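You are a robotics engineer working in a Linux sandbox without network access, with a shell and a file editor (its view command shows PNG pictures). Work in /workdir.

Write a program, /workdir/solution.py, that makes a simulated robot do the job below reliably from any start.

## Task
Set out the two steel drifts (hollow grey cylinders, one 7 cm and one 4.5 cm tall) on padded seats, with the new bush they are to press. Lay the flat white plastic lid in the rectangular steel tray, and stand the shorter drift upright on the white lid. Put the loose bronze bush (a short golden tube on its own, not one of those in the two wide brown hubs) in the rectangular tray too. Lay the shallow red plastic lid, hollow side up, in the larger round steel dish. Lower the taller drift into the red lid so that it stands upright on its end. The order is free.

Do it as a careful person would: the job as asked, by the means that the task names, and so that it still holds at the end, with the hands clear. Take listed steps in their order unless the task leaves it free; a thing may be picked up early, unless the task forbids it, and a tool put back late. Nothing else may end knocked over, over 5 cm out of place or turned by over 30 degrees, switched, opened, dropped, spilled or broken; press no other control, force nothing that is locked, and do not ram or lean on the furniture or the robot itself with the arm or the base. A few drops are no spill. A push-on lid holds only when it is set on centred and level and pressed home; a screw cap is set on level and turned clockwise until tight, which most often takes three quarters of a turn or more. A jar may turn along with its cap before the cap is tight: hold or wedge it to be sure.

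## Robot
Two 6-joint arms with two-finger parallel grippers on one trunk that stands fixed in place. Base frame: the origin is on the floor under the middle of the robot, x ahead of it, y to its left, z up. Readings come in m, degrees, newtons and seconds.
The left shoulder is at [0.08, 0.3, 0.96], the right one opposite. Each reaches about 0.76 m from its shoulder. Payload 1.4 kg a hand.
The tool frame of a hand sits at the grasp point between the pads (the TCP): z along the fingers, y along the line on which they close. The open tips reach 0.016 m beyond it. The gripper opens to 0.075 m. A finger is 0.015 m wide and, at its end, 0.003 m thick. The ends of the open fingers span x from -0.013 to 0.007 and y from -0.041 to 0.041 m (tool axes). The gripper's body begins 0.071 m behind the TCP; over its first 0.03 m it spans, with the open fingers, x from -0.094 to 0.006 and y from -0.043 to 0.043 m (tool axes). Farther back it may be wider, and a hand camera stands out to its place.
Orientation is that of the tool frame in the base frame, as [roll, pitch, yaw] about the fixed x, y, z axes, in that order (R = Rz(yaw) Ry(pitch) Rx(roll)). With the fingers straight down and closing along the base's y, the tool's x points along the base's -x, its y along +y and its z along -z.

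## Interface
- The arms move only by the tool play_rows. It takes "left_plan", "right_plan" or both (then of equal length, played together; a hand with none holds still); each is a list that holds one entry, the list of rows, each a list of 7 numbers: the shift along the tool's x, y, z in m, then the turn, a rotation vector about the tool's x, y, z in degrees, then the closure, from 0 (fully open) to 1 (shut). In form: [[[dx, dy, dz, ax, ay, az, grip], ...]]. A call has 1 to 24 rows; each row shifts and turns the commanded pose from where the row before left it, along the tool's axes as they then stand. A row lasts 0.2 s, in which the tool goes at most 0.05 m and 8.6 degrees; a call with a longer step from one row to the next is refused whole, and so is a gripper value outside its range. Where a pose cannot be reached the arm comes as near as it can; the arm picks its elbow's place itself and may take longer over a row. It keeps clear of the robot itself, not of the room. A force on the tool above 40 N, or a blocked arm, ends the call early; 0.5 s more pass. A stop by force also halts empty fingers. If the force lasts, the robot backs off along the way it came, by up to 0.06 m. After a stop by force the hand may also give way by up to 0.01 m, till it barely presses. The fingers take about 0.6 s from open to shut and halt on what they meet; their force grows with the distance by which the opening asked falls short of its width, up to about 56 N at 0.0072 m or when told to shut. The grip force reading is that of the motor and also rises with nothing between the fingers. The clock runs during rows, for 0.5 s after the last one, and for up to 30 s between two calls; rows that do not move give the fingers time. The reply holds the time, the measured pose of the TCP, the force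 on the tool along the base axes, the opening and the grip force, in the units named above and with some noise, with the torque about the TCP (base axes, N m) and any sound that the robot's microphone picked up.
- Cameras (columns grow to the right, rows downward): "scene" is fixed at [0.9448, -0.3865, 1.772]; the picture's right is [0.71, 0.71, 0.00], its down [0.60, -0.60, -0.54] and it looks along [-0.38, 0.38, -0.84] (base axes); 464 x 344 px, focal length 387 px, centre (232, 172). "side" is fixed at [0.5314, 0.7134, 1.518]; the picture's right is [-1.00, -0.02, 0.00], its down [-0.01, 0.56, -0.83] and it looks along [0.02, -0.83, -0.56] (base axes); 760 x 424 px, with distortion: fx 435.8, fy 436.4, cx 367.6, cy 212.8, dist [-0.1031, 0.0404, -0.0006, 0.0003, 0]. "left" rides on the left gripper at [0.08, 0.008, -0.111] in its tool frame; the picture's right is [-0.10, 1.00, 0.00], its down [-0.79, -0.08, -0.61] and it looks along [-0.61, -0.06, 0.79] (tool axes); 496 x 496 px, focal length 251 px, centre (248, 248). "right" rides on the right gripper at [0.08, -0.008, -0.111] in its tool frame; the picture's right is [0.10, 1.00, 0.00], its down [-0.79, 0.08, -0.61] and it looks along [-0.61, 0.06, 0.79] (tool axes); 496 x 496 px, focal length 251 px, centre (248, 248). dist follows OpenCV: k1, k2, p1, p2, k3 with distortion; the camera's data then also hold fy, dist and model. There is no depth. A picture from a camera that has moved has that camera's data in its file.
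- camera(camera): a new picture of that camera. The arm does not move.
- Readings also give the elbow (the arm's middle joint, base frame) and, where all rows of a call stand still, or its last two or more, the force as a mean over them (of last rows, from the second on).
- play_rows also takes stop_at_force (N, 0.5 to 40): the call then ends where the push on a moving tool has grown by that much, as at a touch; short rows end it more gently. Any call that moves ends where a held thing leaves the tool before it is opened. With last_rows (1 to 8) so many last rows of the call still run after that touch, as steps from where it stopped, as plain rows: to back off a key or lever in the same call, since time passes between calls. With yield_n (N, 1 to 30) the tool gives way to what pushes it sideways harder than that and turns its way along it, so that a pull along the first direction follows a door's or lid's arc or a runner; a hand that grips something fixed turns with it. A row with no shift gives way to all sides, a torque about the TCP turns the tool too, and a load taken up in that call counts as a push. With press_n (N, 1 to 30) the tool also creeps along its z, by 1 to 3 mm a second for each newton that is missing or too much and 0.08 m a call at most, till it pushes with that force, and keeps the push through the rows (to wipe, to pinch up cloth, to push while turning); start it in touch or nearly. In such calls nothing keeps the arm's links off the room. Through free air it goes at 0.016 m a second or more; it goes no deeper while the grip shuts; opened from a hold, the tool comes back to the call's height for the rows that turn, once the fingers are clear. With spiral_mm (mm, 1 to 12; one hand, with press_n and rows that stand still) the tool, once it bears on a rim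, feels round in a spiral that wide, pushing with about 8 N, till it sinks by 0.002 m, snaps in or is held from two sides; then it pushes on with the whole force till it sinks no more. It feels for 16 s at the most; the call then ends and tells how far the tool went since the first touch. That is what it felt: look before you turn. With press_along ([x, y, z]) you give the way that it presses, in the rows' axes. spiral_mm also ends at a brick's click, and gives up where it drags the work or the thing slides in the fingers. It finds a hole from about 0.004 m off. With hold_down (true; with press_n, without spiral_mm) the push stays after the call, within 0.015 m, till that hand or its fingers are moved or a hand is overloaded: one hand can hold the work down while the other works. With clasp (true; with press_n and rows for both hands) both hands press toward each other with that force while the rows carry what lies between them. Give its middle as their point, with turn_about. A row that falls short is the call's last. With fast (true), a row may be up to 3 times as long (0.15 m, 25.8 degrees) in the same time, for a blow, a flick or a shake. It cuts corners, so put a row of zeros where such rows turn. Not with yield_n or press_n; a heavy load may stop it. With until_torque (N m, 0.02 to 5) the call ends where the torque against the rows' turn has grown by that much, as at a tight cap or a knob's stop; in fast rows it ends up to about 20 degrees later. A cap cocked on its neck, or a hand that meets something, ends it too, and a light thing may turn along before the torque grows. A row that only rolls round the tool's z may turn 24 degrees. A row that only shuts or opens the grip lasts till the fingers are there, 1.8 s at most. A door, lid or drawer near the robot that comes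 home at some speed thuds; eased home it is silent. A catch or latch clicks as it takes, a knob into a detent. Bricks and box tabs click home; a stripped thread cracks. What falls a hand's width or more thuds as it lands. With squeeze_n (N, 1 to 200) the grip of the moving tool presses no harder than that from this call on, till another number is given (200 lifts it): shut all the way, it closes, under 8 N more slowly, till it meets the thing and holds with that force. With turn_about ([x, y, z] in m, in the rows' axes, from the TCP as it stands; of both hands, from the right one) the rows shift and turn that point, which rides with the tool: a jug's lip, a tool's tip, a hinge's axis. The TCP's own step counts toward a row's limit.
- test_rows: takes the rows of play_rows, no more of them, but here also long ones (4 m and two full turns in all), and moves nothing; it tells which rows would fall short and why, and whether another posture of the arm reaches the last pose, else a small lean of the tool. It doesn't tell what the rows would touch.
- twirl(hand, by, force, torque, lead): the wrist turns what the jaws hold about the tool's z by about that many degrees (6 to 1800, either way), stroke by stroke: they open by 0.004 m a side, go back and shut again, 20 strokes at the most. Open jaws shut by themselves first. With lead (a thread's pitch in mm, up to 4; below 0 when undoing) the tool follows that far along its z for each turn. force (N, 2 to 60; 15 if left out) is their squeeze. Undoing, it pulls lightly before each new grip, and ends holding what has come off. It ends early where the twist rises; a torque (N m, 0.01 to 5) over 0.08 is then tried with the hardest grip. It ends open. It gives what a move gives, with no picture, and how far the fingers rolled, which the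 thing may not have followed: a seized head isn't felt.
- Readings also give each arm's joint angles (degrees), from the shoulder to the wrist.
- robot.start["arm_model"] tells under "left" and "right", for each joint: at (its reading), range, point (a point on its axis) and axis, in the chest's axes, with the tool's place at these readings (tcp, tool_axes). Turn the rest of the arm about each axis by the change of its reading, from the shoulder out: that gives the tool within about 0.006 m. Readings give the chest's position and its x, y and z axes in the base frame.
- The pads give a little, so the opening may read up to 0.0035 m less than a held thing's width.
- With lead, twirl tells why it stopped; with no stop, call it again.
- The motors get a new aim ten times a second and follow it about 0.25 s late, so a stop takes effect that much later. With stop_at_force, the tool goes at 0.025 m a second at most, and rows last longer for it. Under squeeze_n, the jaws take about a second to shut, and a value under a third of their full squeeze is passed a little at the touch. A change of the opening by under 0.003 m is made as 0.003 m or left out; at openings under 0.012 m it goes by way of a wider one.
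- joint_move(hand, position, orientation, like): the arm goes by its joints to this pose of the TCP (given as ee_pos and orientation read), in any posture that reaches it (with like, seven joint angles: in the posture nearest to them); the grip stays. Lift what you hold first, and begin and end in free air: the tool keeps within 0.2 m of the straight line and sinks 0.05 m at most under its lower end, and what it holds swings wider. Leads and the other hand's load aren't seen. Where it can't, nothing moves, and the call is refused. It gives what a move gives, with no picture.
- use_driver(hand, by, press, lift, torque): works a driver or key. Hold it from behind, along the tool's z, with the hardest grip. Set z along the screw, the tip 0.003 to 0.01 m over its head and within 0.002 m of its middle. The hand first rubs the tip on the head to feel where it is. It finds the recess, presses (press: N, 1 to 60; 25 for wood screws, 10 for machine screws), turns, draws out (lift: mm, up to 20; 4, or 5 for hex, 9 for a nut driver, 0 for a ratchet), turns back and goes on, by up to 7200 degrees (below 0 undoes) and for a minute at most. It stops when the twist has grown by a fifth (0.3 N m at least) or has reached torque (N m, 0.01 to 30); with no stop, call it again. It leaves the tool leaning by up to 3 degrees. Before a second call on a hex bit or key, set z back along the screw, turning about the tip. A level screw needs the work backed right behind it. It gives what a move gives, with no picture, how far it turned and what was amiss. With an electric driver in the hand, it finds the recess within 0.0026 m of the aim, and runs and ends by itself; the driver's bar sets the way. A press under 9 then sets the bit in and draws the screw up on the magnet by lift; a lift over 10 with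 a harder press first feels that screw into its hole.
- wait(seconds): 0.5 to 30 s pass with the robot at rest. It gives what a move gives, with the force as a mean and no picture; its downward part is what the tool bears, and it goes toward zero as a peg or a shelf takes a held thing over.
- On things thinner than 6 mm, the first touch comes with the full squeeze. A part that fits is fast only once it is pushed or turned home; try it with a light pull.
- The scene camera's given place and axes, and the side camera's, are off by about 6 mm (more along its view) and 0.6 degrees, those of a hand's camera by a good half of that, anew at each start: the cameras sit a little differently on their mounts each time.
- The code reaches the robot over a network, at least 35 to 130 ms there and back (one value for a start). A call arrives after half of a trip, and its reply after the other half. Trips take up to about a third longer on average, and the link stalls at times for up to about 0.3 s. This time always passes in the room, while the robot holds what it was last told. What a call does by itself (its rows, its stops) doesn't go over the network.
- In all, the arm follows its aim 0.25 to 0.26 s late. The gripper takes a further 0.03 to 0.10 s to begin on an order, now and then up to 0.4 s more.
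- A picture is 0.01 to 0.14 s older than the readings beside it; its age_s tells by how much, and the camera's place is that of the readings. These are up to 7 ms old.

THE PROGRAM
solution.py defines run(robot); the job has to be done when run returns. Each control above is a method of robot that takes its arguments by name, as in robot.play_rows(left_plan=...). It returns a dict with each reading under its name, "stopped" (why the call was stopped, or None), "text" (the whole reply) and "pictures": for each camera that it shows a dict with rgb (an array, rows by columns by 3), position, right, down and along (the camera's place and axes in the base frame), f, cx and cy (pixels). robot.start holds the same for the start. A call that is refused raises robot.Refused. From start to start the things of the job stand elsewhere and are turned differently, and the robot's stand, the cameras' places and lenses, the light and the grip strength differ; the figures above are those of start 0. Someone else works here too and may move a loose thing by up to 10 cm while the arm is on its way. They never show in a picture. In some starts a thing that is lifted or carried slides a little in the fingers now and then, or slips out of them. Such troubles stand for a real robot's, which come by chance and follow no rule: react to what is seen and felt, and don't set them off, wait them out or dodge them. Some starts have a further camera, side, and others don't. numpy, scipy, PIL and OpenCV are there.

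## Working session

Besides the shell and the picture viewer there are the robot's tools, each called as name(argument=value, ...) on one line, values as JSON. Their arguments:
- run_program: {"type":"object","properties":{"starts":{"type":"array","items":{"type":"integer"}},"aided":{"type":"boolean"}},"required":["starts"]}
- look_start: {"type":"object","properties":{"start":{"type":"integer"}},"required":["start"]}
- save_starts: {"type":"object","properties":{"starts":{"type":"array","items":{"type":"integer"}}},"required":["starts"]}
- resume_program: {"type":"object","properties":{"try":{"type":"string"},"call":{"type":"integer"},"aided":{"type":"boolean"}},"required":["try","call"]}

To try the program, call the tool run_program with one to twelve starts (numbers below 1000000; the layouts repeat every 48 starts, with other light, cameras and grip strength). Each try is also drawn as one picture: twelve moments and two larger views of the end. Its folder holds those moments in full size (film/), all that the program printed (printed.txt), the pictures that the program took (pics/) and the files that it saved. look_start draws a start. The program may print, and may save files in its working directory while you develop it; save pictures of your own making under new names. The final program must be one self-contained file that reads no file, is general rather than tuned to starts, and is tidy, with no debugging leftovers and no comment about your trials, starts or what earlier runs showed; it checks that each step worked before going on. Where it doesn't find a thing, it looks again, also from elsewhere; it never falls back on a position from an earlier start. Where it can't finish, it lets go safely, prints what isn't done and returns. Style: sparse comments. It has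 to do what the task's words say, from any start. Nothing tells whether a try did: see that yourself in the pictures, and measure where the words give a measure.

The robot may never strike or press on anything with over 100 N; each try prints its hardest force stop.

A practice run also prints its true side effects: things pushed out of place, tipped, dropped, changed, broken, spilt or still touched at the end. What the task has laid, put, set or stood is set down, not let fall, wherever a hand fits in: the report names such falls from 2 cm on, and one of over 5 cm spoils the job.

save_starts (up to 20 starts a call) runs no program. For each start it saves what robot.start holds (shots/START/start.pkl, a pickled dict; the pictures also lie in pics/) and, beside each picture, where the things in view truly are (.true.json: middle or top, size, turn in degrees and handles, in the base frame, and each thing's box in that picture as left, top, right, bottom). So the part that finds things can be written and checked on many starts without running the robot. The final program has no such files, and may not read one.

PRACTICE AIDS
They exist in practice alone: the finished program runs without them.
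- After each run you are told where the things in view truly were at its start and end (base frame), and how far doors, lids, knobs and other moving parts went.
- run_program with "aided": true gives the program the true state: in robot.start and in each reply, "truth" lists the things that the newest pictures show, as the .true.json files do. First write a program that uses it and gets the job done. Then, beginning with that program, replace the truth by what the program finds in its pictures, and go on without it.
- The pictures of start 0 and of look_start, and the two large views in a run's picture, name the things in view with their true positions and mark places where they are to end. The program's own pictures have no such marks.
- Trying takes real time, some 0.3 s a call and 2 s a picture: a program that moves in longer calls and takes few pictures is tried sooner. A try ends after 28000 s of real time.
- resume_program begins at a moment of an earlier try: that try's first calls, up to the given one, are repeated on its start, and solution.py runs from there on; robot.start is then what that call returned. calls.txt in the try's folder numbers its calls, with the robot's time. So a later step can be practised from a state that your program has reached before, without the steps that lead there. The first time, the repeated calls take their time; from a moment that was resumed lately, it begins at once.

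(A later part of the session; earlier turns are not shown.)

```bash
cd /workdir; ls src dev; wc -l src/*
```

```text
dev:
crop.py
dims.py
e1.py
e10.py
e11.py
e12.py
e13.py
e2.py
e3.py
e4.py
e5.py
e6.py
e7.py
e8.py
e9.py
fing.py
fing2.py
fric.py
geo.py
kin.py
load.py
m.png
mk.sh
mont.py
pm.py
posefit.py
replay.py
solution_v4_tidy.py
src_v1
src_v2
src_v3
src_v4
src_v5
src_v6
summ.py
t.py
tidy.sh
tmp
tr.py
xl.py
xlib.py

src:
a_base.py
b_view.py
c_shapes.py
d_world.py
e_arm.py
f_room.py
g_plan.py
h_find.py
i_watch.py
j_moves.py
k_job.py
   117 src/a_base.py
    82 src/b_view.py
   183 src/c_shapes.py
   310 src/d_world.py
    92 src/e_arm.py
   119 src/f_room.py
   420 src/g_plan.py
   200 src/h_find.py
   121 src/i_watch.py
   165 src/j_moves.py
   254 src/k_job.py
  2063 total
```

```bash
cd /workdir; cat src/k_job.py
```

```text
Option = namedtuple("Option", "score arm name way goals")
NO_OPTION = Option(-1.0, None, None, None, ())
EASY, TIGHT, FEASIBLE = 0.003, -0.0015, -0.004
LYING = turning_goal, lying_goal
# How far a container may be drawn, and by how much that must ease the next move.
SLIDES = (0.03, 0.002), (0.07, 0.004)


def best_of(options):
    best = NO_OPTION
    for option in options:
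        best = max(best, option, key=first)
        if best.score > EASY:
            break
    return best


class Job(Handler):
    """Picks the next move from what the cameras show, until everything is on its seat."""

    def __init__(self, robot):
        super().__init__(robot)
        self.tries, self.detours, self.slides, self.stations = Counter(), Counter(), Counter(), {}

    def pending(self):
        return [name for name in SEATS if not self.seated(name)]

    def in_place(self, name):
        if name not in self.world.level or not (name == "bush" or self.world.upright(name)):
            return False
        return name in CONTAINERS or self.world.seat(name) == SEATS[name] and self.seated(SEATS[name])

    def seated(self, name):
        return self.in_place(name) and name not in self.dropped

    def movable(self):
        burdened = [self.world.seat(name) for name in self.world.level]
        return [name for name in self.pending() if name in self.world.level and name not in burdened and self.tries[name] < 12]

    def goals(self, name):
        """Where a thing may be put, the most useful place first."""
        return (seat_goal,) * self.seated(SEATS[name]) + (aside_goal,) + LYING * ("drift" in name)

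    def nearest_first(self, *names):
        return sorted(self.arms.values(), key=lambda arm: -SIGN[arm.side] * sum(self.world.place(name)[1] for name in names))

    def carries(self, name, goal):
        """Each hand's best way to bring a thing to a goal."""
        goals = self.goals(name)
        for arm in self.nearest_first(name, SEATS[name] if goal is seat_goal else name):
            score, way = (plan_white_lid(arm), None) if name == "white lid" else plan_carry(arm, name, goal(arm, name))
            yield Option(score, arm, name, way, goals[goals.index(goal):])

    def extractions(self, names):
        """Moves that get a thing out of a tight place, to wherever the hold then allows."""
        for name in [name for name in names if "lid" not in name and self.detours[name] < 6]:
            idle = self.world.upright(name) and not self.world.seat(name)
            if idle and seat_goal not in self.goals(name):
                continue
            ways = [(score, way, arm) for arm in self.arms.values() for score, way in plan_extract(arm, name) if score > FEASIBLE]
            for score, way, arm in sorted(ways, key=first, reverse=True):
                loose = in_tool(way.pose, self.world.frame(name))
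                held = squared(name, loose, way.width)
                turns = name != "bush" and held[1][:, 2] @ loose[1][:, 2] < 0.995
                goals = (seat_goal,) if idle else LYING if turns else self.goals(name)
                with self.world.supposing(gone=name):
                    there = {goal: plan_set(arm, name, held, way.width, goal(arm, name))[0] for goal in goals}
                goals = [goal for goal in goals if there[goal] >= min(0, max(there.values()))]
                yield Option(min(score, there[goals[0]]), arm, name, way, goals)
                if there[goals[0]] > score:
                    break

    def options(self, names):
        """Moves that bring a thing to its seat, or a fallen one nearer to standing."""
        for name in names:
            upright, goals = self.world.upright(name), self.goals(name)
            if seat_goal in goals and (name != "white lid" or upright and not self.world.seat(name)):
                yield from self.carries(name, seat_goal)
            if not upright and name != "white lid" and self.detours[name] < 6:
                for goal, price in ((aside_goal, 0.004), (turning_goal, 0.007)):
                    if goal in goals:
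                        yield from (option._replace(score=min(option.score, max(FEASIBLE / 2, option.score - price)))
                                    for option in self.carries(name, goal))

    def clearings(self, names, score):
        """Moves that set a standing thing aside, where that makes way for a better option."""
        for name in self.movable():
            if name != "white lid" and self.world.upright(name) and self.detours[name] < 2:
                option = best_of(self.carries(name, aside_goal))
                if option.score > score:
                    spot = aside_goal(option.arm, name).spots[0][1]
                    with self.world.supposing(gone=name):
                        self.world.assume(name, spot, LEVEL, 0.001)
                        after = best_of(self.options(names)).score
                    yield option._replace(score=min(option.score, after - 0.003))

    def sliding(self, name, place):
        shift = place - self.world.place(name)
        return best_of(Option(plan_slide(arm, name, shift)[0], arm, name, shift, ()) for arm in self.nearest_first(name))

    def slide_aims(self, names):
        """The (thing, place, price) triples worth sliding to: the red lid mid-dish, or a container nearer."""
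        if "red lid" in names and self.world.upright("red lid") and self.world.seat("red lid") == "dish":
            lid = self.world.place("red lid")
            yield from (("red lid", lid + share * (self.world.place("dish") - lid) * [1, 1, 0], 0.001) for share in (1, 0.55))
        for (length, price), name in product(SLIDES, filter(self.world.upright, CONTAINERS)):
            station = self.stations.get(name, self.world.place(name))
            for azimuth in (bearing(self.nearest_first(name)[0].side, station), 0):
                yield name, station - length * heading(azimuth), price

    def slidings(self, names, score):
        """Moves that slide a thing, where that makes way for a better option."""
        for name, place, price in self.slide_aims(names):
            if self.slides[name] < 3 and np.linalg.norm(place - self.world.place(name)) > 0.01:
                option = self.sliding(name, place)
                if option.score > max(score, FEASIBLE if name in SEATS else 0):
                    with self.world.supposing():
                        self.world.slide(name, option.way)
                        after = best_of(chain(self.options(names), self.extractions(names))).score
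                    yield option._replace(score=min(option.score, after - price))

    def displaced(self):
        return [name for name, station in self.stations.items()
                if name in self.world.level and np.linalg.norm(self.world.place(name) - station) > 0.04]

    def push_back(self):
        """Return a container that was drawn far to its station; false if there is none or no way to."""
        for name in self.displaced():
            station, place = self.stations[name], self.world.place(name)
            option = best_of(self.sliding(name, station + short * unit(place - station)) for short in (0.01, 0.025))
            if option.score > FEASIBLE and self.tries[name] < 4:
                self.tries[name] += 1
                self.slide(option.arm, name, option.way)
                return True
        return False

    def best_move(self, names):
        best = best_of(self.options(names))
        if best.score < TIGHT:
            best = best_of([best, *self.clearings(names, best.score)])
        if best.score < 0:
            best = best_of([best, *self.extractions(names)])
        return best if best.score > 0 else best_of(chain([best], self.slidings(names, best.score)))

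    def next_move(self):
        """What fell into a container comes first; even on its seat it is set down anew, if a hand can get at it."""
        for name in [name for name in self.movable() if name in self.dropped and self.world.seat(name)]:
            best = self.best_move([name])
            if best.score >= FEASIBLE:
                return best
            if self.in_place(name):
                self.dropped.discard(name)
        return self.best_move(self.movable())

    def deliver(self, arm):
        name, _, _, goals = arm.holds
        arm.holds = arm.holds._replace(goals=[goal for goal in goals if goal in self.goals(name)])
        if name == "white lid":
            self.lay(arm)
        else:
            self.set_down(arm)

    def step(self):
        """Bring one thing nearer to its seat; false if there is no way to."""
        for arm in self.arms.values():
            if arm.holds:
                self.deliver(arm)
                return True
        score, arm, name, way, goals = self.next_move()
        self.note("OPTION", name, arm and arm.side, goals and goals[0].__name__, score, *(way[:3] if isinstance(way, Way) else [way]))
        if score < FEASIBLE:
            return False
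        if not goals:
            self.slides[name] += 1
            if name in CONTAINERS:
                self.stations.setdefault(name, self.world.place(name))
            self.slide(arm, name, way)
            return True
        self.tries[name] += 1
        if name != "white lid":
            self.take(arm, name, way, goals)
        else:
            if self.world.past_edge(self.world.place(name)) > LID_READY:
                self.draw_to_edge(arm)
            if self.world.past_edge(self.world.place(name)) > LID_READY:
                raise Setback("the white lid does not overhang enough")
            self.pinch(arm, goals)
        self.detours[name] += goals[0] is not seat_goal
        self.deliver(arm)
        return True

    def recover(self):
        """Let go of what is not properly held and draw the hands away from the bench."""
        world = self.world
        for arm in self.arms.values():
            if arm.holds:
                arm.set_gap(0)
                self.margin = min(0.028, self.margin + 0.006)
            if arm.holds and not self.holding(arm):
                name, place, arm.holds = arm.holds.name, arm.pose()[0], None
                arm.set_gap(min(MAX_GAP, arm.gap + 0.02), squeeze_n=200)
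                self.dropped.add(name)
                world.lost_at[name] = place
                for other in world.level:
                    if np.linalg.norm((world.place(other) - place)[:2]) < 0.15:
                        world.loosen(other, 0.008)
            pose = arm.pose()
            if pose[0][2] < BENCH + 0.1:
                clear = above(arm, pose, 0.03) if arm.holds else run_up(pose)
                arm.move(clear, overhead(arm, clear, self.load(arm)), step=0.01)

    def attempt(self, action):
        try:
            return action()
        except (Setback, self.robot.Refused, LookupError, TypeError, ValueError) as setback:
            print(f"Setback: {setback}.")
            self.note("SETBACK", setback)
            self.recover()
            return True

    def advance(self, looks):
        """Look, then make one move; false if none was made."""
        self.survey(VANTAGES[looks % len(VANTAGES)])
        unsure = not self.world.edge or self.missing() and not looks
        return not unsure and self.step() if self.pending() else self.push_back()

    def retire(self):
        for arm in self.arms.values():
            if arm.holds:
                arm.holds = arm.holds._replace(goals=(aside_goal,))
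                self.deliver(arm)
            self.cross(arm, self.home[arm.side])
        while self.push_back():
            self.survey(VANTAGES[0])

    def work(self):
        self.attempt(self.rise)
        looks = 0
        for _ in range(50):
            looks = 0 if self.attempt(lambda: self.advance(looks)) else looks + 1
            if looks and not self.pending():
                return
            if looks > len(VANTAGES):
                break
        self.attempt(self.retire)


def run(robot):
    job = Job(robot)
    job.work()
    for name in job.pending():
        print(f"Not done: the {name} is not on its seat, the {SEATS[name]}.")
    for name in job.displaced():
        print(f"Not done: the {name} is not back in its place.")
```

```bash
cd /workdir; cat src/j_moves.py; cat src/g_plan.py
```

```text
class Handler(Watcher):
    """The single moves: taking, carrying and setting down."""

    def descend(self, arm, pose, heights):
        """Come down toward a pose in steps, each of which mends the error of the last."""
        for height in heights:
            if arm.pose()[0][2] - pose[0][2] > height:
                self.go(arm, above(arm, pose, height), step=0.006)

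    def bear_down(self, arm, pose, give):
        """Lower the hand from about this pose until something holds it up by `give`."""
        for depth in np.arange(give - 0.002, give + 0.016, 0.003):
            if not arm.push(shifted(pose, -depth * UP), step=0.004) or arm.read()[0][2] - arm.goal[0][2] > give:
                return

    def grasp(self, arm, name, width, squeeze, goals):
        arm.set_gap(0, squeeze_n=squeeze)
        arm.holds = Hold(name, width, squared(name, in_tool(arm.pose(), self.world.frame(name)), width), goals)
        del self.world.level[name]
        self.check_hold(arm)

    def release(self, arm, gap, spot, axes):
        name, arm.holds = arm.holds.name, None
        arm.set_gap(gap)
        self.dropped.discard(name)
        self.world.assume(name, resting(self.world, name, spot, axes), axes, 0.005)
        if self.world.seat(name):
            self.world.loosen(self.world.seat(name), 0.003)

    def take(self, arm, name, way, goals):
        held = in_tool(way.pose, self.world.frame(name))

        def look():
            self.confirm(arm, name)
            return tool_at(self.world.frame(name), held)

        arm.set_gap(way.gap, squeeze_n=200)
        self.cross(arm, shifted(way.pose, way.entry + 0.04 * UP))
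        pose = look()
        self.cross(arm, shifted(pose, way.entry))
        self.go(arm, shifted(pose, way.entry), step=0.015, tolerance=0.002)
        pose = look()
        if room(self.world, pose, way.gap, swept(way.gap), [name]) < -0.008:
            raise Setback(f"no room to take the {name}")
        self.go(arm, shifted(pose, 0.003 * UP), step=0.01, tolerance=0.0015)
        self.go(arm, pose, step=0.01)
        self.grasp(arm, name, way.width, GRIPS[name].squeeze, goals)
        self.go(arm, raised(arm, pose, pose[0][2] + 0.02), step=0.006, tolerance=0.004)
        self.watch(arm)

    def bring(self, arm):
        """Carry what the hand holds over the first of its goals that has room; return that goal and the final pose."""
        name, width, held, goals = arm.holds

        def plan():
            for make in (*goals, last_resort):
                goal = make(arm, name)
                score, pose = plan_lay(arm, held, goal) if name == "white lid" else plan_set(arm, name, held, width, goal)
                self.note("plan", name, make.__name__, score, pose)
                if score > -0.006:
                    return goal, pose
            raise Setback(f"no room to put the {name} down")

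        self.cross(arm, above(arm, plan()[1], 0.03))
        self.confirm(arm, *CONTAINERS)
        goal, pose = plan()
        self.cross(arm, above(arm, pose, 0.03))
        return goal, pose

    def set_down(self, arm):
        name, width, held, _ = arm.holds
        goal, pose = self.bring(arm)
        self.descend(arm, pose, (0.03, 0.022))
        self.watch(arm)
        self.descend(arm, pose, (0.014, 0.008, 0.003))
        points = placed(pose, self.load(arm))
        if points[:, 2].min() - self.world.surface(points.mean(0), name) < 0.003:
            self.bear_down(arm, pose, 0.012 if "drift" in name else 0.005)
        else:
            self.go(arm, pose, step=0.005)
        self.check_hold(arm)
        x, y, z = pose[1] @ held[1][:, 2]
        axes = LEVEL if abs(z) > 0.7 else tipped(np.degrees(np.arctan2(y, x)), 90)
        self.release(arm, leaving(name, width, goal), placed(arm.pose(), self.load(arm)).mean(0), axes)
        self.go(arm, pose, run_up(pose), overhead(arm, run_up(pose)), step=0.01)
        self.watch(arm)

    def slide(self, arm, name, shift):
        """Pinch the wall of a hollow thing and slide it."""
        held = in_tool(plan_slide(arm, name, shift)[1], self.world.frame(name))
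        arm.set_gap(WALL_GAP, squeeze_n=200)
        self.cross(arm, shifted(tool_at(self.world.frame(name), held), 0.05 * UP))
        for height in (0.026, 0.0):
            self.confirm(arm, name)
            pose = tool_at(self.world.frame(name), held)
            self.go(arm, shifted(pose, height * UP), step=0.008, tolerance=0.002)
        try:
            arm.set_gap(0, squeeze_n=25)
            arm.move(shifted(pose, shift), step=0.003)
        finally:
            arm.set_gap(WALL_GAP)
        self.world.slide(name, arm.pose()[0] - pose[0])
        self.go(arm, overhead(arm, arm.pose()), step=0.008)
        self.watch(arm)

    def draw_to_edge(self, arm):
        """Hook the white lid from behind and draw it until it overhangs the bench."""
        arm.set_gap(HOOK_GAP, squeeze_n=200)
        self.cross(arm, shifted(plan_hook(arm)[1], 0.06 * UP))
        self.confirm(arm, "white lid")
        score, pose = plan_hook(arm)
        if score < -0.002:
            raise Setback("no room to draw the white lid to the edge")
        lid = self.world.place("white lid")
        self.cross(arm, shifted(pose, 0.02 * UP))
        self.go(arm, shifted(pose, 0.02 * UP), step=0.015, tolerance=0.002)
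        self.confirm(arm, "white lid")
        pose = shifted(pose, self.world.place("white lid") - lid)
        self.go(arm, shifted(pose, 0.008 * UP), step=0.005, tolerance=0.002)
        self.bear_down(arm, pose, 0.005)
        pressed, back, drawn = self.world.true_tool(arm.side, *arm.goal), -forward(pose), 0.0
        for _ in range(4):
            p, R = arm.pose()
            lid = p + R @ TIP + hook_lead(tilt_of(R)) * back
            left = (self.world.past_edge(lid) - LID_INSET - 0.002) / -back[0]
            if left < 0.002:
                break
            drawn += left
            arm.push(shifted(pressed, drawn * back))
        arm.push((p - 0.004 * back + 0.003 * UP, R))
        self.go(arm, (p - 0.008 * back + 0.03 * UP, R), step=0.01)
        self.world.assume("white lid", np.r_[lid[:2], BENCH], LEVEL, 0.005)
        self.cross(arm, (lid * [1, 1, 0] - 0.07 * heading(0) + (BENCH + 0.08) * UP, attitude(0, 50)))
        self.confirm(arm, "white lid")

    def pinch(self, arm, goals):
        """Take the white lid by its overhang."""
        score, pose = plan_pinch(arm)
        self.note("pinch", score, pose)
        if score < 0:
            raise Setback("no room to pinch the white lid")
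        arm.set_gap(PINCH_GAP, squeeze_n=200)
        self.cross(arm, shifted(backed(pose), 0.05 * UP))
        self.confirm(arm, "white lid")
        R = pose[1]
        pose = pinching(self.world, np.degrees(np.arctan2(R[1, 2], R[0, 2])), tilt_of(R), 90 * np.sign(R[2, 1]))
        self.go(arm, backed(pose), step=0.015, tolerance=0.003)
        self.go(arm, pose, step=0.008, tolerance=0.002)
        self.grasp(arm, "white lid", SHAPES["white lid"][1], 40, goals)
        arm.holds = arm.holds._replace(frame=pinched(np.sign(R[2, 1]), arm.holds.frame[0][2]))
        self.go(arm, shifted(pose, 0.035 * UP), step=0.008)

    def lay(self, arm):
        """Rest the white lid's far edge and let it slip off the lower finger."""
        _, pose = self.bring(arm)
        self.descend(arm, pose, (0.03, 0.018, 0.008))
        self.bear_down(arm, pose, 0.004)
        self.check_hold(arm)
        p, R = arm.pose()
        self.release(arm, SLIP_GAP, p + R @ arm.holds.frame[0] + LID_RADIUS * (R[:, 2] - forward((p, R))), LEVEL)
        self.go(arm, slid_out((p, R)), step=0.003)
        self.go(arm, overhead(arm, slid_out((p, R))), step=0.015)
        self.watch(arm)


# How standing things are held: fingertip height over the foot and lead past the axis, spare opening to
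# take and to leave, squeeze, and how far the thing may lean when set down.
Grip = namedtuple("Grip", "height lead take leave squeeze lean")
GRIPS = {
    "bush": Grip(0.008, 0.002, 0.027, 0.007, 25, 9),
    "red lid": Grip(0.003, 0.002, 0.007, 0.007, 22, 12),
    "short drift": Grip(0.023, 0.005, 0.039, 0.024, 200, 3),
    "tall drift": Grip(0.044, 0.005, 0.043, 0.028, 200, 3),
}
Way = namedtuple("Way", "pose gap width entry")
Goal = namedtuple("Goal", "spots stance")
TILTS = range(40, 74, 3)
SWINGS = (0, 8, -8, 16, -16, 25, -25, 40, -40)
FALLEN_GRIPS = ([(tilt, 0) for tilt in (61, 55, 67, 73, 49, 40, 30, 20, 82, 90, 110, 125, 140, 150)]
                + [(tilt, 180) for tilt in (30, 40, 55, 70, 90, 120)] + [(90, 90), (90, -90)])
OVERHEAD = 0.975
# How far the soft wrist moves a drift outward while it is pressed down.
CREEP = 0.003


def choose(arm, candidates, gap, path_margin, ignore=()):
    """The (score, pose) with the most room and reach for its cost, out of (cost, pose) pairs."""
    if not candidates:
        return -1.0, None
    costs, poses = np.array([c for c, _ in candidates]), stacked([pose for _, pose in candidates])
    bound = np.minimum(reach(arm, poses) + 0.001, ROOM)
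    able = bound > -0.003
    bound[able] = np.minimum(bound[able], room(arm.world, (poses[0][able], poses[1][able]), gap, ignore=ignore))
    winner = -1.0, None
    for k in np.argsort(costs - bound)[:40]:
        if bound[k] - costs[k] <= winner[0] + 0.0003:
            break
        pose = candidates[k][1]
        winner = max(winner, (min(bound[k], path_margin(pose)) - costs[k], pose), key=first)
    return winner


def shifted(pose, shift):
    return pose[0] + shift, pose[1]


def overhead(arm, pose, load=None):
    """The pose lifted until the hand and its load are above everything."""
    points = np.vstack(hand_points(MAX_GAP) + (() if load is None else (load,)))
    return raised(arm, pose, max(pose[0][2], OVERHEAD - (points @ pose[1][2]).min()))


def above(arm, pose, height):
    """On the slant along which the shoulder alone lowers the hand to the pose."""
    return shifted(pose, height * (UP - 0.4 * heading(bearing(arm.side, pose[0]))))


def run_up(pose):
    return shifted(pose, 0.012 * UP - 0.035 * pose[1][:, 2])


def in_tool(pose, frame):
    return (frame[0] - pose[0]) @ pose[1], pose[1].T @ frame[1]


def tool_at(frame, held):
    R = frame[1] @ held[1].T
    return frame[0] - R @ held[0], R


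def load_points(name, held):
    return placed(held, body_points(name))


def side_grips(arm, name):
    """Ways to hold a standing thing: a cost, the width between the pads, and the (cost, pose) pairs that do it."""
    foot, grip = arm.world.place(name), GRIPS[name]
    for tilt in sorted(TILTS, key=lambda t: abs(t - 49)):
        candidates = []
        for swing in SWINGS + (60, -60):
            azimuth = bearing(arm.side, foot) + swing
            R = attitude(azimuth, tilt)
            candidates.append((abs(swing) * 5e-5, (foot + grip.height * UP + grip.lead * heading(azimuth) - R @ TIP, R)))
        yield abs(tilt - 49) * 5e-5, 2 * SHAPES[name][0], candidates


def fallen_grips(arm, name):
    """The same for a fallen thing: from all round its axis, across it or by its ends."""
    (origin, axes), (radius, length, _) = arm.world.frame(name), SHAPES[name]
    for tilt, roll in FALLEN_GRIPS:
        height = GRIPS[name].height + 0.008 if roll == 0 and tilt <= 90 else length / 2
        candidates = []
        for spin, depth in product(range(0, 360, 10), (0.012, 0.008, 0.005)):
            R, ahead = attitude(spin, tilt, roll), heading(spin)
            p = height * UP + (depth - abs(ahead @ R @ (TIP - HEEL)) / 2) * ahead - R @ (TIP + HEEL) / 2
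            if tilt_of(axes @ R) < 75:
                candidates.append((0.4 * (0.012 - depth), (origin + axes @ p, axes @ R)))
        yield 0.0, length if abs(roll) == 90 else 2 * radius, candidates


def plan_take(arm, name, gap, candidates):
    def path_margin(pose):
        path = [overhead(arm, run_up(pose)), run_up(pose), pose, overhead(arm, pose)]
        return min(room_along(arm.world, path, gap, ignore=[name]), clearance(arm.world, placed(pose, swept(gap)), [name]))

    return choose(arm, candidates, gap, path_margin, [name])


def standing(arm, name, held, spot):
    """(cost, tool axes) pairs with which a held thing stands near a spot; the bush may also lie."""
    allowed = GRIPS[name].lean
    tilts = range(31, 74, 6) if name == "bush" else tilt_of(held[1].T) + np.arange(-allowed, allowed + 1, 3)
    for tilt, swing in product(tilts, SWINGS):
        R = attitude(bearing(arm.side, spot) + swing, tilt)
        lean = np.degrees(np.arccos(np.clip(R[2] @ held[1][:, 2], -1, 1)))
        lean = abs((lean + 45) % 90 - 45) if name == "bush" else lean
        if lean < allowed + 4:
            yield abs(swing) * 5e-5 + 0.002 * lean / allowed, R


def lying(arm, name, held, spot, turns=range(0, 360, 20)):
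    """The same for laying a drift down."""
    for turn, spin in product(turns, range(0, 360, 10)):
        R = tipped(bearing(arm.side, spot) + turn, 90) @ rot(UP * np.radians(spin)) @ held[1].T
        roll = posture(arm.side, spot, R)[0][5]
        if tilt_of(R) < 70 and abs(roll) < 110:
            yield abs(roll) * 1e-5, R


def crosswise(arm, name, held, spot):
    """Lying across the arm's reach, where the wrist can take a drift so as to stand it up."""
    return lying(arm, name, held, spot, (-108, -95, 95, 108))


def anyhow(arm, name, held, spot):
    return [(0.0, attitude(bearing(arm.side, spot), tilt)) for tilt in range(20, 70, 10)]


def plan_set(arm, name, held, width, goal):
    """The pose that puts a held thing on one of the goal's spots."""
    load, gap = load_points(name, held), leaving(name, width, goal)
    candidates, drops = [], [0] if "drift" in name and goal.stance is standing else [0, 0.005, 0.01]
    for turn_cost, R in goal.stance(arm, name, held, np.mean([spot for _, spot in goal.spots], 0)):
        offset = np.r_[(R @ middle(name, held))[:2], (load @ R[2]).min()]
        candidates += [(cost + turn_cost + 0.3 * drop, (spot + drop * UP - offset, R))
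                       for (cost, spot), drop in product(goal.spots, drops)]

    def path_margin(pose):
        down = [overhead(arm, above(arm, pose, 0.03), load), above(arm, pose, 0.03), above(arm, pose, 0.015)]
        away = [pose, run_up(pose), overhead(arm, run_up(pose))]
        return min(room_along(arm.world, down, gap, load, flat), room_along(arm.world, away, gap, None, flat))

    flat = ["white lid"]
    return choose(arm, candidates, gap, path_margin, flat)


def leaving(name, width, goal):
    return min(MAX_GAP, width + (GRIPS[name].leave if goal.stance is standing else 0.012))


def seat_goal(arm, name):
    """Where a thing may stand on its seat."""
    world, seat = arm.world, SEATS[name]
    origin, axes = world.frame(seat)
    origin = origin + floor_of(seat) * UP
    if name == "white lid":
        spots = [(0.1 * (0.012 - x) + 0.009 * (y < 0), origin + axes @ [x, y, 0]) for x in (0.012, 0.005) for y in (0.027, -0.027)]
        return Goal([(cost - min(0, clearance(world, spot + body_points(name), [name, seat])), spot) for cost, spot in spots], standing)
    if seat == "tray":
        spots = origin + np.mgrid[-0.03:0.03:7j, -0.054:0.054:13j, 0:0:1j].reshape(3, -1).T @ axes.T
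        if not world.upright("white lid") or world.seat("white lid") != "tray":
            spots = spots[(spots - origin) @ axes[:, 1] < -0.04]
        gaps = clearance(world, spots[:, None] + body_points(name) + 0.002 * UP, [name])
        return Goal([(0.5 * max(0, ROOM - gap), spot) for gap, spot in zip(gaps, spots) if gap > 0.002], standing)
    if seat == "red lid":
        origin = origin - CREEP * heading(bearing(arm.side, origin))
    play, price = {"white lid": (0.016, 0.15), "dish": (0.021, 0.1), "red lid": (0.004, 0.6)}[seat]
    ways = [heading(a) * r for r in (play / 2, play) for a in range(0, 360, 45)]
    return Goal([(price * np.linalg.norm(way), origin + way) for way in [np.zeros(3)] + ways], standing)


def free_spots(world, name, costs):
    """The cheapest few (cost, place) pairs on the free strip along the bench's edge."""
    spots = np.mgrid[0.04:0.1:4j, -0.42:0.42:43j, BENCH:BENCH:1j].reshape(3, -1).T
    spots[:, 0] -= world.past_edge(spots * [0, 1, 0])
    cost = costs(spots) + 0.03 * np.maximum(0, 0.06 - world.past_edge(spots))
    for other in set(world.level) - {name}:
        frame = world.frame(other)
        apart = np.linalg.norm((spots - middle(other, frame))[:, :2], axis=1) - SHAPES[other][0] - SHAPES[name][0]
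        cost += 0.15 * np.maximum(0, 0.06 - apart)
    return [(cost[k] - cost.min(), spots[k]) for k in np.argsort(cost)[:5]]


def aside_goal(arm, name):
    """Standing on the bench near its seat, out of the lanes along which the hands go to the containers."""
    containers = [arm.world.place(other) for other in CONTAINERS if other in arm.world.level]
    own = CONTAINERS[name in ("red lid", "tall drift")]

    def costs(spots):
        cost = 0.1 * np.maximum(0, np.linalg.norm(spots - arm_base(arm.side), axis=1) - 0.58)
        for place in containers:
            side = "left" if place[1] > 0 else "right"
            cost += 0.05 * np.maximum(0, 0.09 - abs((spots - place) @ heading(bearing(side, place) + 90)))
        return cost + (0.02 * abs(spots[:, 1] - arm.world.place(own)[1]) if own in arm.world.level else 0)

    return Goal(free_spots(arm.world, name, costs), standing)


def lying_goal(arm, name):
    """Lying on the bench near the shoulder."""
    def costs(spots):
        return 0.1 * np.maximum(0.42, np.linalg.norm(spots - arm_base(arm.side), axis=1))

    return Goal(free_spots(arm.world, name, costs), lying)


def turning_goal(arm, name):
    return lying_goal(arm, name)._replace(stance=crosswise)


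def last_resort(arm, name):
    return lying_goal(arm, name)._replace(stance=anyhow)


def plan_carry(arm, name, goal):
    """The best (score, way) to take a thing such that it can also be put down at the goal."""
    world, winner = arm.world, (-1.0, None)
    frame = world.frame(name)
    for cost, width, candidates in (side_grips if world.upright(name) else fallen_grips)(arm, name):
        if not (candidates and goal.spots and any(goal.stance(arm, name, in_tool(candidates[0][1], frame), goal.spots[0][1]))):
            continue
        for gap in sorted({min(MAX_GAP, width + spare) for spare in (GRIPS[name].take, 0.014)}, reverse=True):
            price = cost + 0.5 * max(0, min(0.024, GRIPS[name].take) - gap + width)
            score, pose = plan_take(arm, name, gap, candidates) if ROOM - price > winner[0] else winner
            if score - price > max(winner[0], -0.005):
                with world.supposing(gone=name):
                    there = plan_set(arm, name, in_tool(pose, frame), width, goal)[0]
                winner = max(winner, (min(score, there) - price, Way(pose, gap, width, run_up(pose)[0] - pose[0])), key=first)
                if there < score:
                    break
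    return winner


def bite(name, middles, axes):
    """How deep between the pads a drift lies, and how far from square to them, all in the tool frame."""
    radius, length, _ = SHAPES[name]
    skew = np.arcsin(np.clip(abs(axes[:, 1]), 0, 1))
    usable = np.maximum(0, length / 2 - 0.003 - radius * np.tan(skew))
    x, _, z = (middles + np.linspace(-usable, usable, 15)[..., None] * axes).T
    depth = np.min([TIP[2] - z, TIP[0] - x, x - HEEL[0], z + 0.015], 0)
    return np.sort(depth, 1)[:, -3], np.degrees(skew)


def plan_extract(arm, name):
    """(score, way) pairs for picking a drift or the bush out of a tight place; the jaws may turn it as they close."""
    world, rng = arm.world, np.random.default_rng(0)
    (radius, length, _), frame = SHAPES[name], world.frame(name)
    centre = middle(name, frame)
    slant = above(arm, (centre, LEVEL), 0.035)[0] - centre

    def judge(trials, gap):
        R = attitude(bearing(arm.side, centre) + trials[:, 0], trials[:, 1], trials[:, 2])
        p, entry = centre - np.einsum("kij,kj->ki", R, trials[:, 3:]), slant - R[..., 1] * (slant @ R)[:, 1:2]
        axes = frame[1][:, 2] @ R
        depth, skew = bite(name, trials[:, 3:], axes)
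        endwise = (skew > 55) & (length < 0.05)
        cost = 0.5 * np.maximum(0, 0.006 - depth) + 2 * np.maximum(0, 0.002 - depth)
        cost += 0.1 * np.maximum(0, abs(unit(axes[:, ::2])[:, 1]) - 0.88) * ~endwise + 0.1 * abs(trials[:, 4])
        cost += np.interp(np.where(endwise, 90 - skew, skew), [0, 25, 42, 90], [0, 0.001, 0.003, 0.05])
        score = np.minimum(0.7 * reach(arm, (p, R)) - 0.002, 0.006) - cost
        for share in (0, 0.3, 0.6):
            able = score > max(-0.015, np.sort(score)[-200] if share else -1)
            pose = (p + share * entry)[able], R[able]
            fingers = (placed(pose, hand_points(round(gap, 3))[0]) - frame[0]) @ frame[1]
            margin = np.minimum(room(world, pose, gap, None if share else swept(gap), [name]),
                                distance_to(name, beyond_rim(name, fingers), fingers[..., 2]).min(1))
            score[able] = np.minimum(score[able], margin - cost[able])
            score[~able] -= 0.03
        k = score.argmax()
        return score, Way((p[k], R[k]), gap, length if endwise[k] else 2 * radius, entry[k])

    spread = np.array([30, 15, 0 if world.upright(name) else 35, 0.012, 0.006, 0.012])
    for gap in np.linspace(2 * radius + 0.009, MAX_GAP, 4):
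        trials = [0, 50, 0, 0, 0, 0.008] + spread * rng.normal(size=(4000, 6))
        for jitter in (0.3, 0.15, 0.08, 0.04):
            trials = trials[np.argsort(-judge(trials, gap)[0])[:30]]
            trials = np.vstack([trials] + [trials + jitter * spread * rng.normal(size=trials.shape) for _ in range(15)])
        scores, way = judge(trials, gap)
        yield scores.max(), way


def squared(name, held, width):
    """A thing's frame in the tool frame once the jaws have centred it and turned it square."""
    radius, length, _ = SHAPES[name]
    axis = held[1][:, 2]
    aim = unit(axis * ([1, 0, 1] if width == 2 * radius else [0, 1, 0]))
    axes = rot(unit(np.cross(axis, aim)) * np.arccos(min(1, axis @ aim))) @ held[1]
    return middle(name, held) * [1, 0, 1] - axes[:, 2] * length / 2, axes


WALL_GAP, WALL_SLOPE = 0.03, np.radians(10)


def plan_slide(arm, name, shift):
    """The pose that pinches the wall of a hollow thing so as to slide it."""
    world, (radius, top, _) = arm.world, SHAPES[name]
    (origin, axes), inside = world.frame(name), world.contents(name)
    trail = origin + np.linspace(0.25, 1, 4)[:, None, None] * shift
    apart = [beyond_rim(name, (placed(world.frame(other), body_points(other)) - trail) @ axes).min()
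             for other in world.level if other not in (*inside, *CARRIERS[name])]
    free = min(apart + [world.past_edge(origin + shift) - radius])
    points, normals = ring(name, radius - 0.005, 72)
    candidates = []
    for (point, normal), sense, tilt in product(zip(points, normals @ axes.T), (1, -1), range(30, 66, 5)):
        along, tip = np.cross(UP, normal), origin + axes @ point + max(top - 0.016, floor_of(name) + 0.002) * UP
        azimuth = np.degrees(np.arctan2(sense * along[1], sense * along[0]))
        swing, R = azimuth - bearing(arm.side, tip), rot(WALL_SLOPE * along) @ attitude(azimuth, tilt)
        if abs(swing) < 45:
            candidates.append((abs(swing) * 5e-5 + abs(tilt - 40) * 5e-5, (tip - R @ TIP, R)))

    def path_margin(pose):
        path = [pose, shifted(pose, shift), overhead(arm, shifted(pose, shift))]
        return min(free, room_along(world, [overhead(arm, pose), pose], WALL_GAP), room(world, pose, 0.012) + 0.008,
                   room_along(world, path, WALL_GAP, ignore=inside), reach(arm, path[1]))

    return choose(arm, candidates, WALL_GAP, path_margin)


HOOK_GAP, PINCH_GAP, SLIP_GAP = 0.05, 0.04, 0.012
LID_RADIUS, LID_INSET, LID_READY = SHAPES["white lid"][0], 0.015, 0.024


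def hook_lead(tilt):
    """How far beyond the white lid's middle the fingertips are when they bear on its far edge."""
    return np.sqrt(LID_RADIUS ** 2 - HOOK_GAP ** 2 / 4) + 0.004 * np.tan(np.radians(tilt))


def plan_hook(arm):
    """The pose behind the white lid from which it is drawn to the bench's edge."""
    world, lid = arm.world, arm.world.place("white lid")
    candidates = []
    for azimuth, tilt in product(range(-50, 51, 10), range(30, 55, 4)):
        R = attitude(azimuth, tilt)
        pose = lid + (hook_lead(tilt) + 0.007) * heading(azimuth) - R @ TIP, R
        candidates.append((abs(azimuth) * 8e-5 + abs(tilt - 42) * 5e-5, pose))

    def path_margin(pose):
        ahead = forward(pose)
        way = -((world.past_edge(lid) - LID_INSET) / ahead[0] + 0.007) * ahead
        trail = lid + np.linspace(0.4, 1, 8)[:, None, None] * way + body_points("white lid")
        return min(room_along(world, [overhead(arm, pose), pose, shifted(pose, way)], HOOK_GAP, ignore=["white lid"]),
                   clearance(world, trail, ["white lid"]).min() + 0.008)

    return choose(arm, candidates, HOOK_GAP, path_margin, ["white lid"])


def forward(pose):
    return unit(pose[1][:, 2] * [1, 1, 0])


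def pinching(world, azimuth, tilt, roll):
    """The pose with one finger over and one under the overhanging part of the white lid."""
    lid, R, ahead = world.place("white lid"), attitude(azimuth, tilt, roll), heading(azimuth)
    fingers = hand_points(PINCH_GAP)[0] @ R.T
    low = fingers[fingers @ R[:, 1] * R[2, 1] < 0] + (LID_RADIUS - 0.004) * -ahead + lid
    back = max(0, (world.past_edge(low).max() + 0.005) / ahead[0])
    return lid + 0.003 * UP - (LID_RADIUS - 0.004 + back) * ahead, R


def plan_pinch(arm):
    world, candidates = arm.world, []
    for azimuth, tilt, roll in product(range(-45, 46, 15), (84, 78, 72, 66), (90, -90)):
        pose = pinching(world, azimuth, tilt, roll)
        overlap = LID_RADIUS + TIP[2] - np.linalg.norm((pose[0] - world.place("white lid"))[:2])
        hinge = posture(arm.side, *backed(pose))[2][3]
        if overlap > 0.011 and np.hypot(max(0, hinge[0] - 0.14), max(0, hinge[2] - 0.94)) > 0.055:
            candidates.append((0.5 * (0.02 - overlap) + (84 - tilt) * 2e-4 + abs(azimuth) * 2e-5 + (roll < 0) * 0.001, pose))

    def path_margin(pose):
        path = [overhead(arm, backed(pose)), backed(pose), pose]
        return min(room_along(world, path, PINCH_GAP, ignore=["white lid"]), reach(arm, stacked(path)).min() + 0.007)

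    return choose(arm, candidates, PINCH_GAP, path_margin, ["white lid"])


def backed(pose):
    return shifted(pose, -0.03 * forward(pose))


def plan_lay(arm, held, goal):
    """The pose that rests the white lid's far edge such that the lid will lie on one of the goal's spots."""
    world, load = arm.world, load_points("white lid", held)
    candidates = []
    for (cost, spot), swing, tilt in product(goal.spots, range(-32, 25, 8), range(43, 66, 3)):
        azimuth = bearing(arm.side, spot) + swing
        R = attitude(azimuth, tilt, 90 * np.sign(held[1][1, 2]))
        toe = spot + LID_RADIUS * heading(azimuth)
        candidates.append((cost + (65 - tilt) * 2e-4, (toe - R @ held[0] - LID_RADIUS * R[:, 2], R)))

    def path_margin(pose):
        return min(room_along(world, [overhead(arm, above(arm, pose, 0.03), load), above(arm, pose, 0.03), pose], SLIP_GAP),
                   room_along(world, [pose, slid_out(pose), overhead(arm, slid_out(pose))], SLIP_GAP))

    return choose(arm, candidates, SLIP_GAP, path_margin)


def pinched(up, ahead=LID_RADIUS):
    """The white lid's frame in the tool frame when it is pinched."""
    return np.array([0, -up * 0.0025, ahead]), rot([-up * np.pi / 2, 0, 0])


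def plan_white_lid(arm):
    """The worst score of the moves that the white lid still needs."""
    near = arm.world.past_edge(arm.world.place("white lid")) < LID_READY
    score, pose = plan_pinch(arm) if near else plan_hook(arm)
    if pose is None:
        return score
    with arm.world.supposing(gone="white lid"):
        return min(score + 0.003 * near, plan_lay(arm, pinched(1), seat_goal(arm, "white lid"))[0] + 0.002)


def slid_out(pose):
    return shifted(pose, 0.002 * UP - 0.028 * pose[1][:, 2])
```

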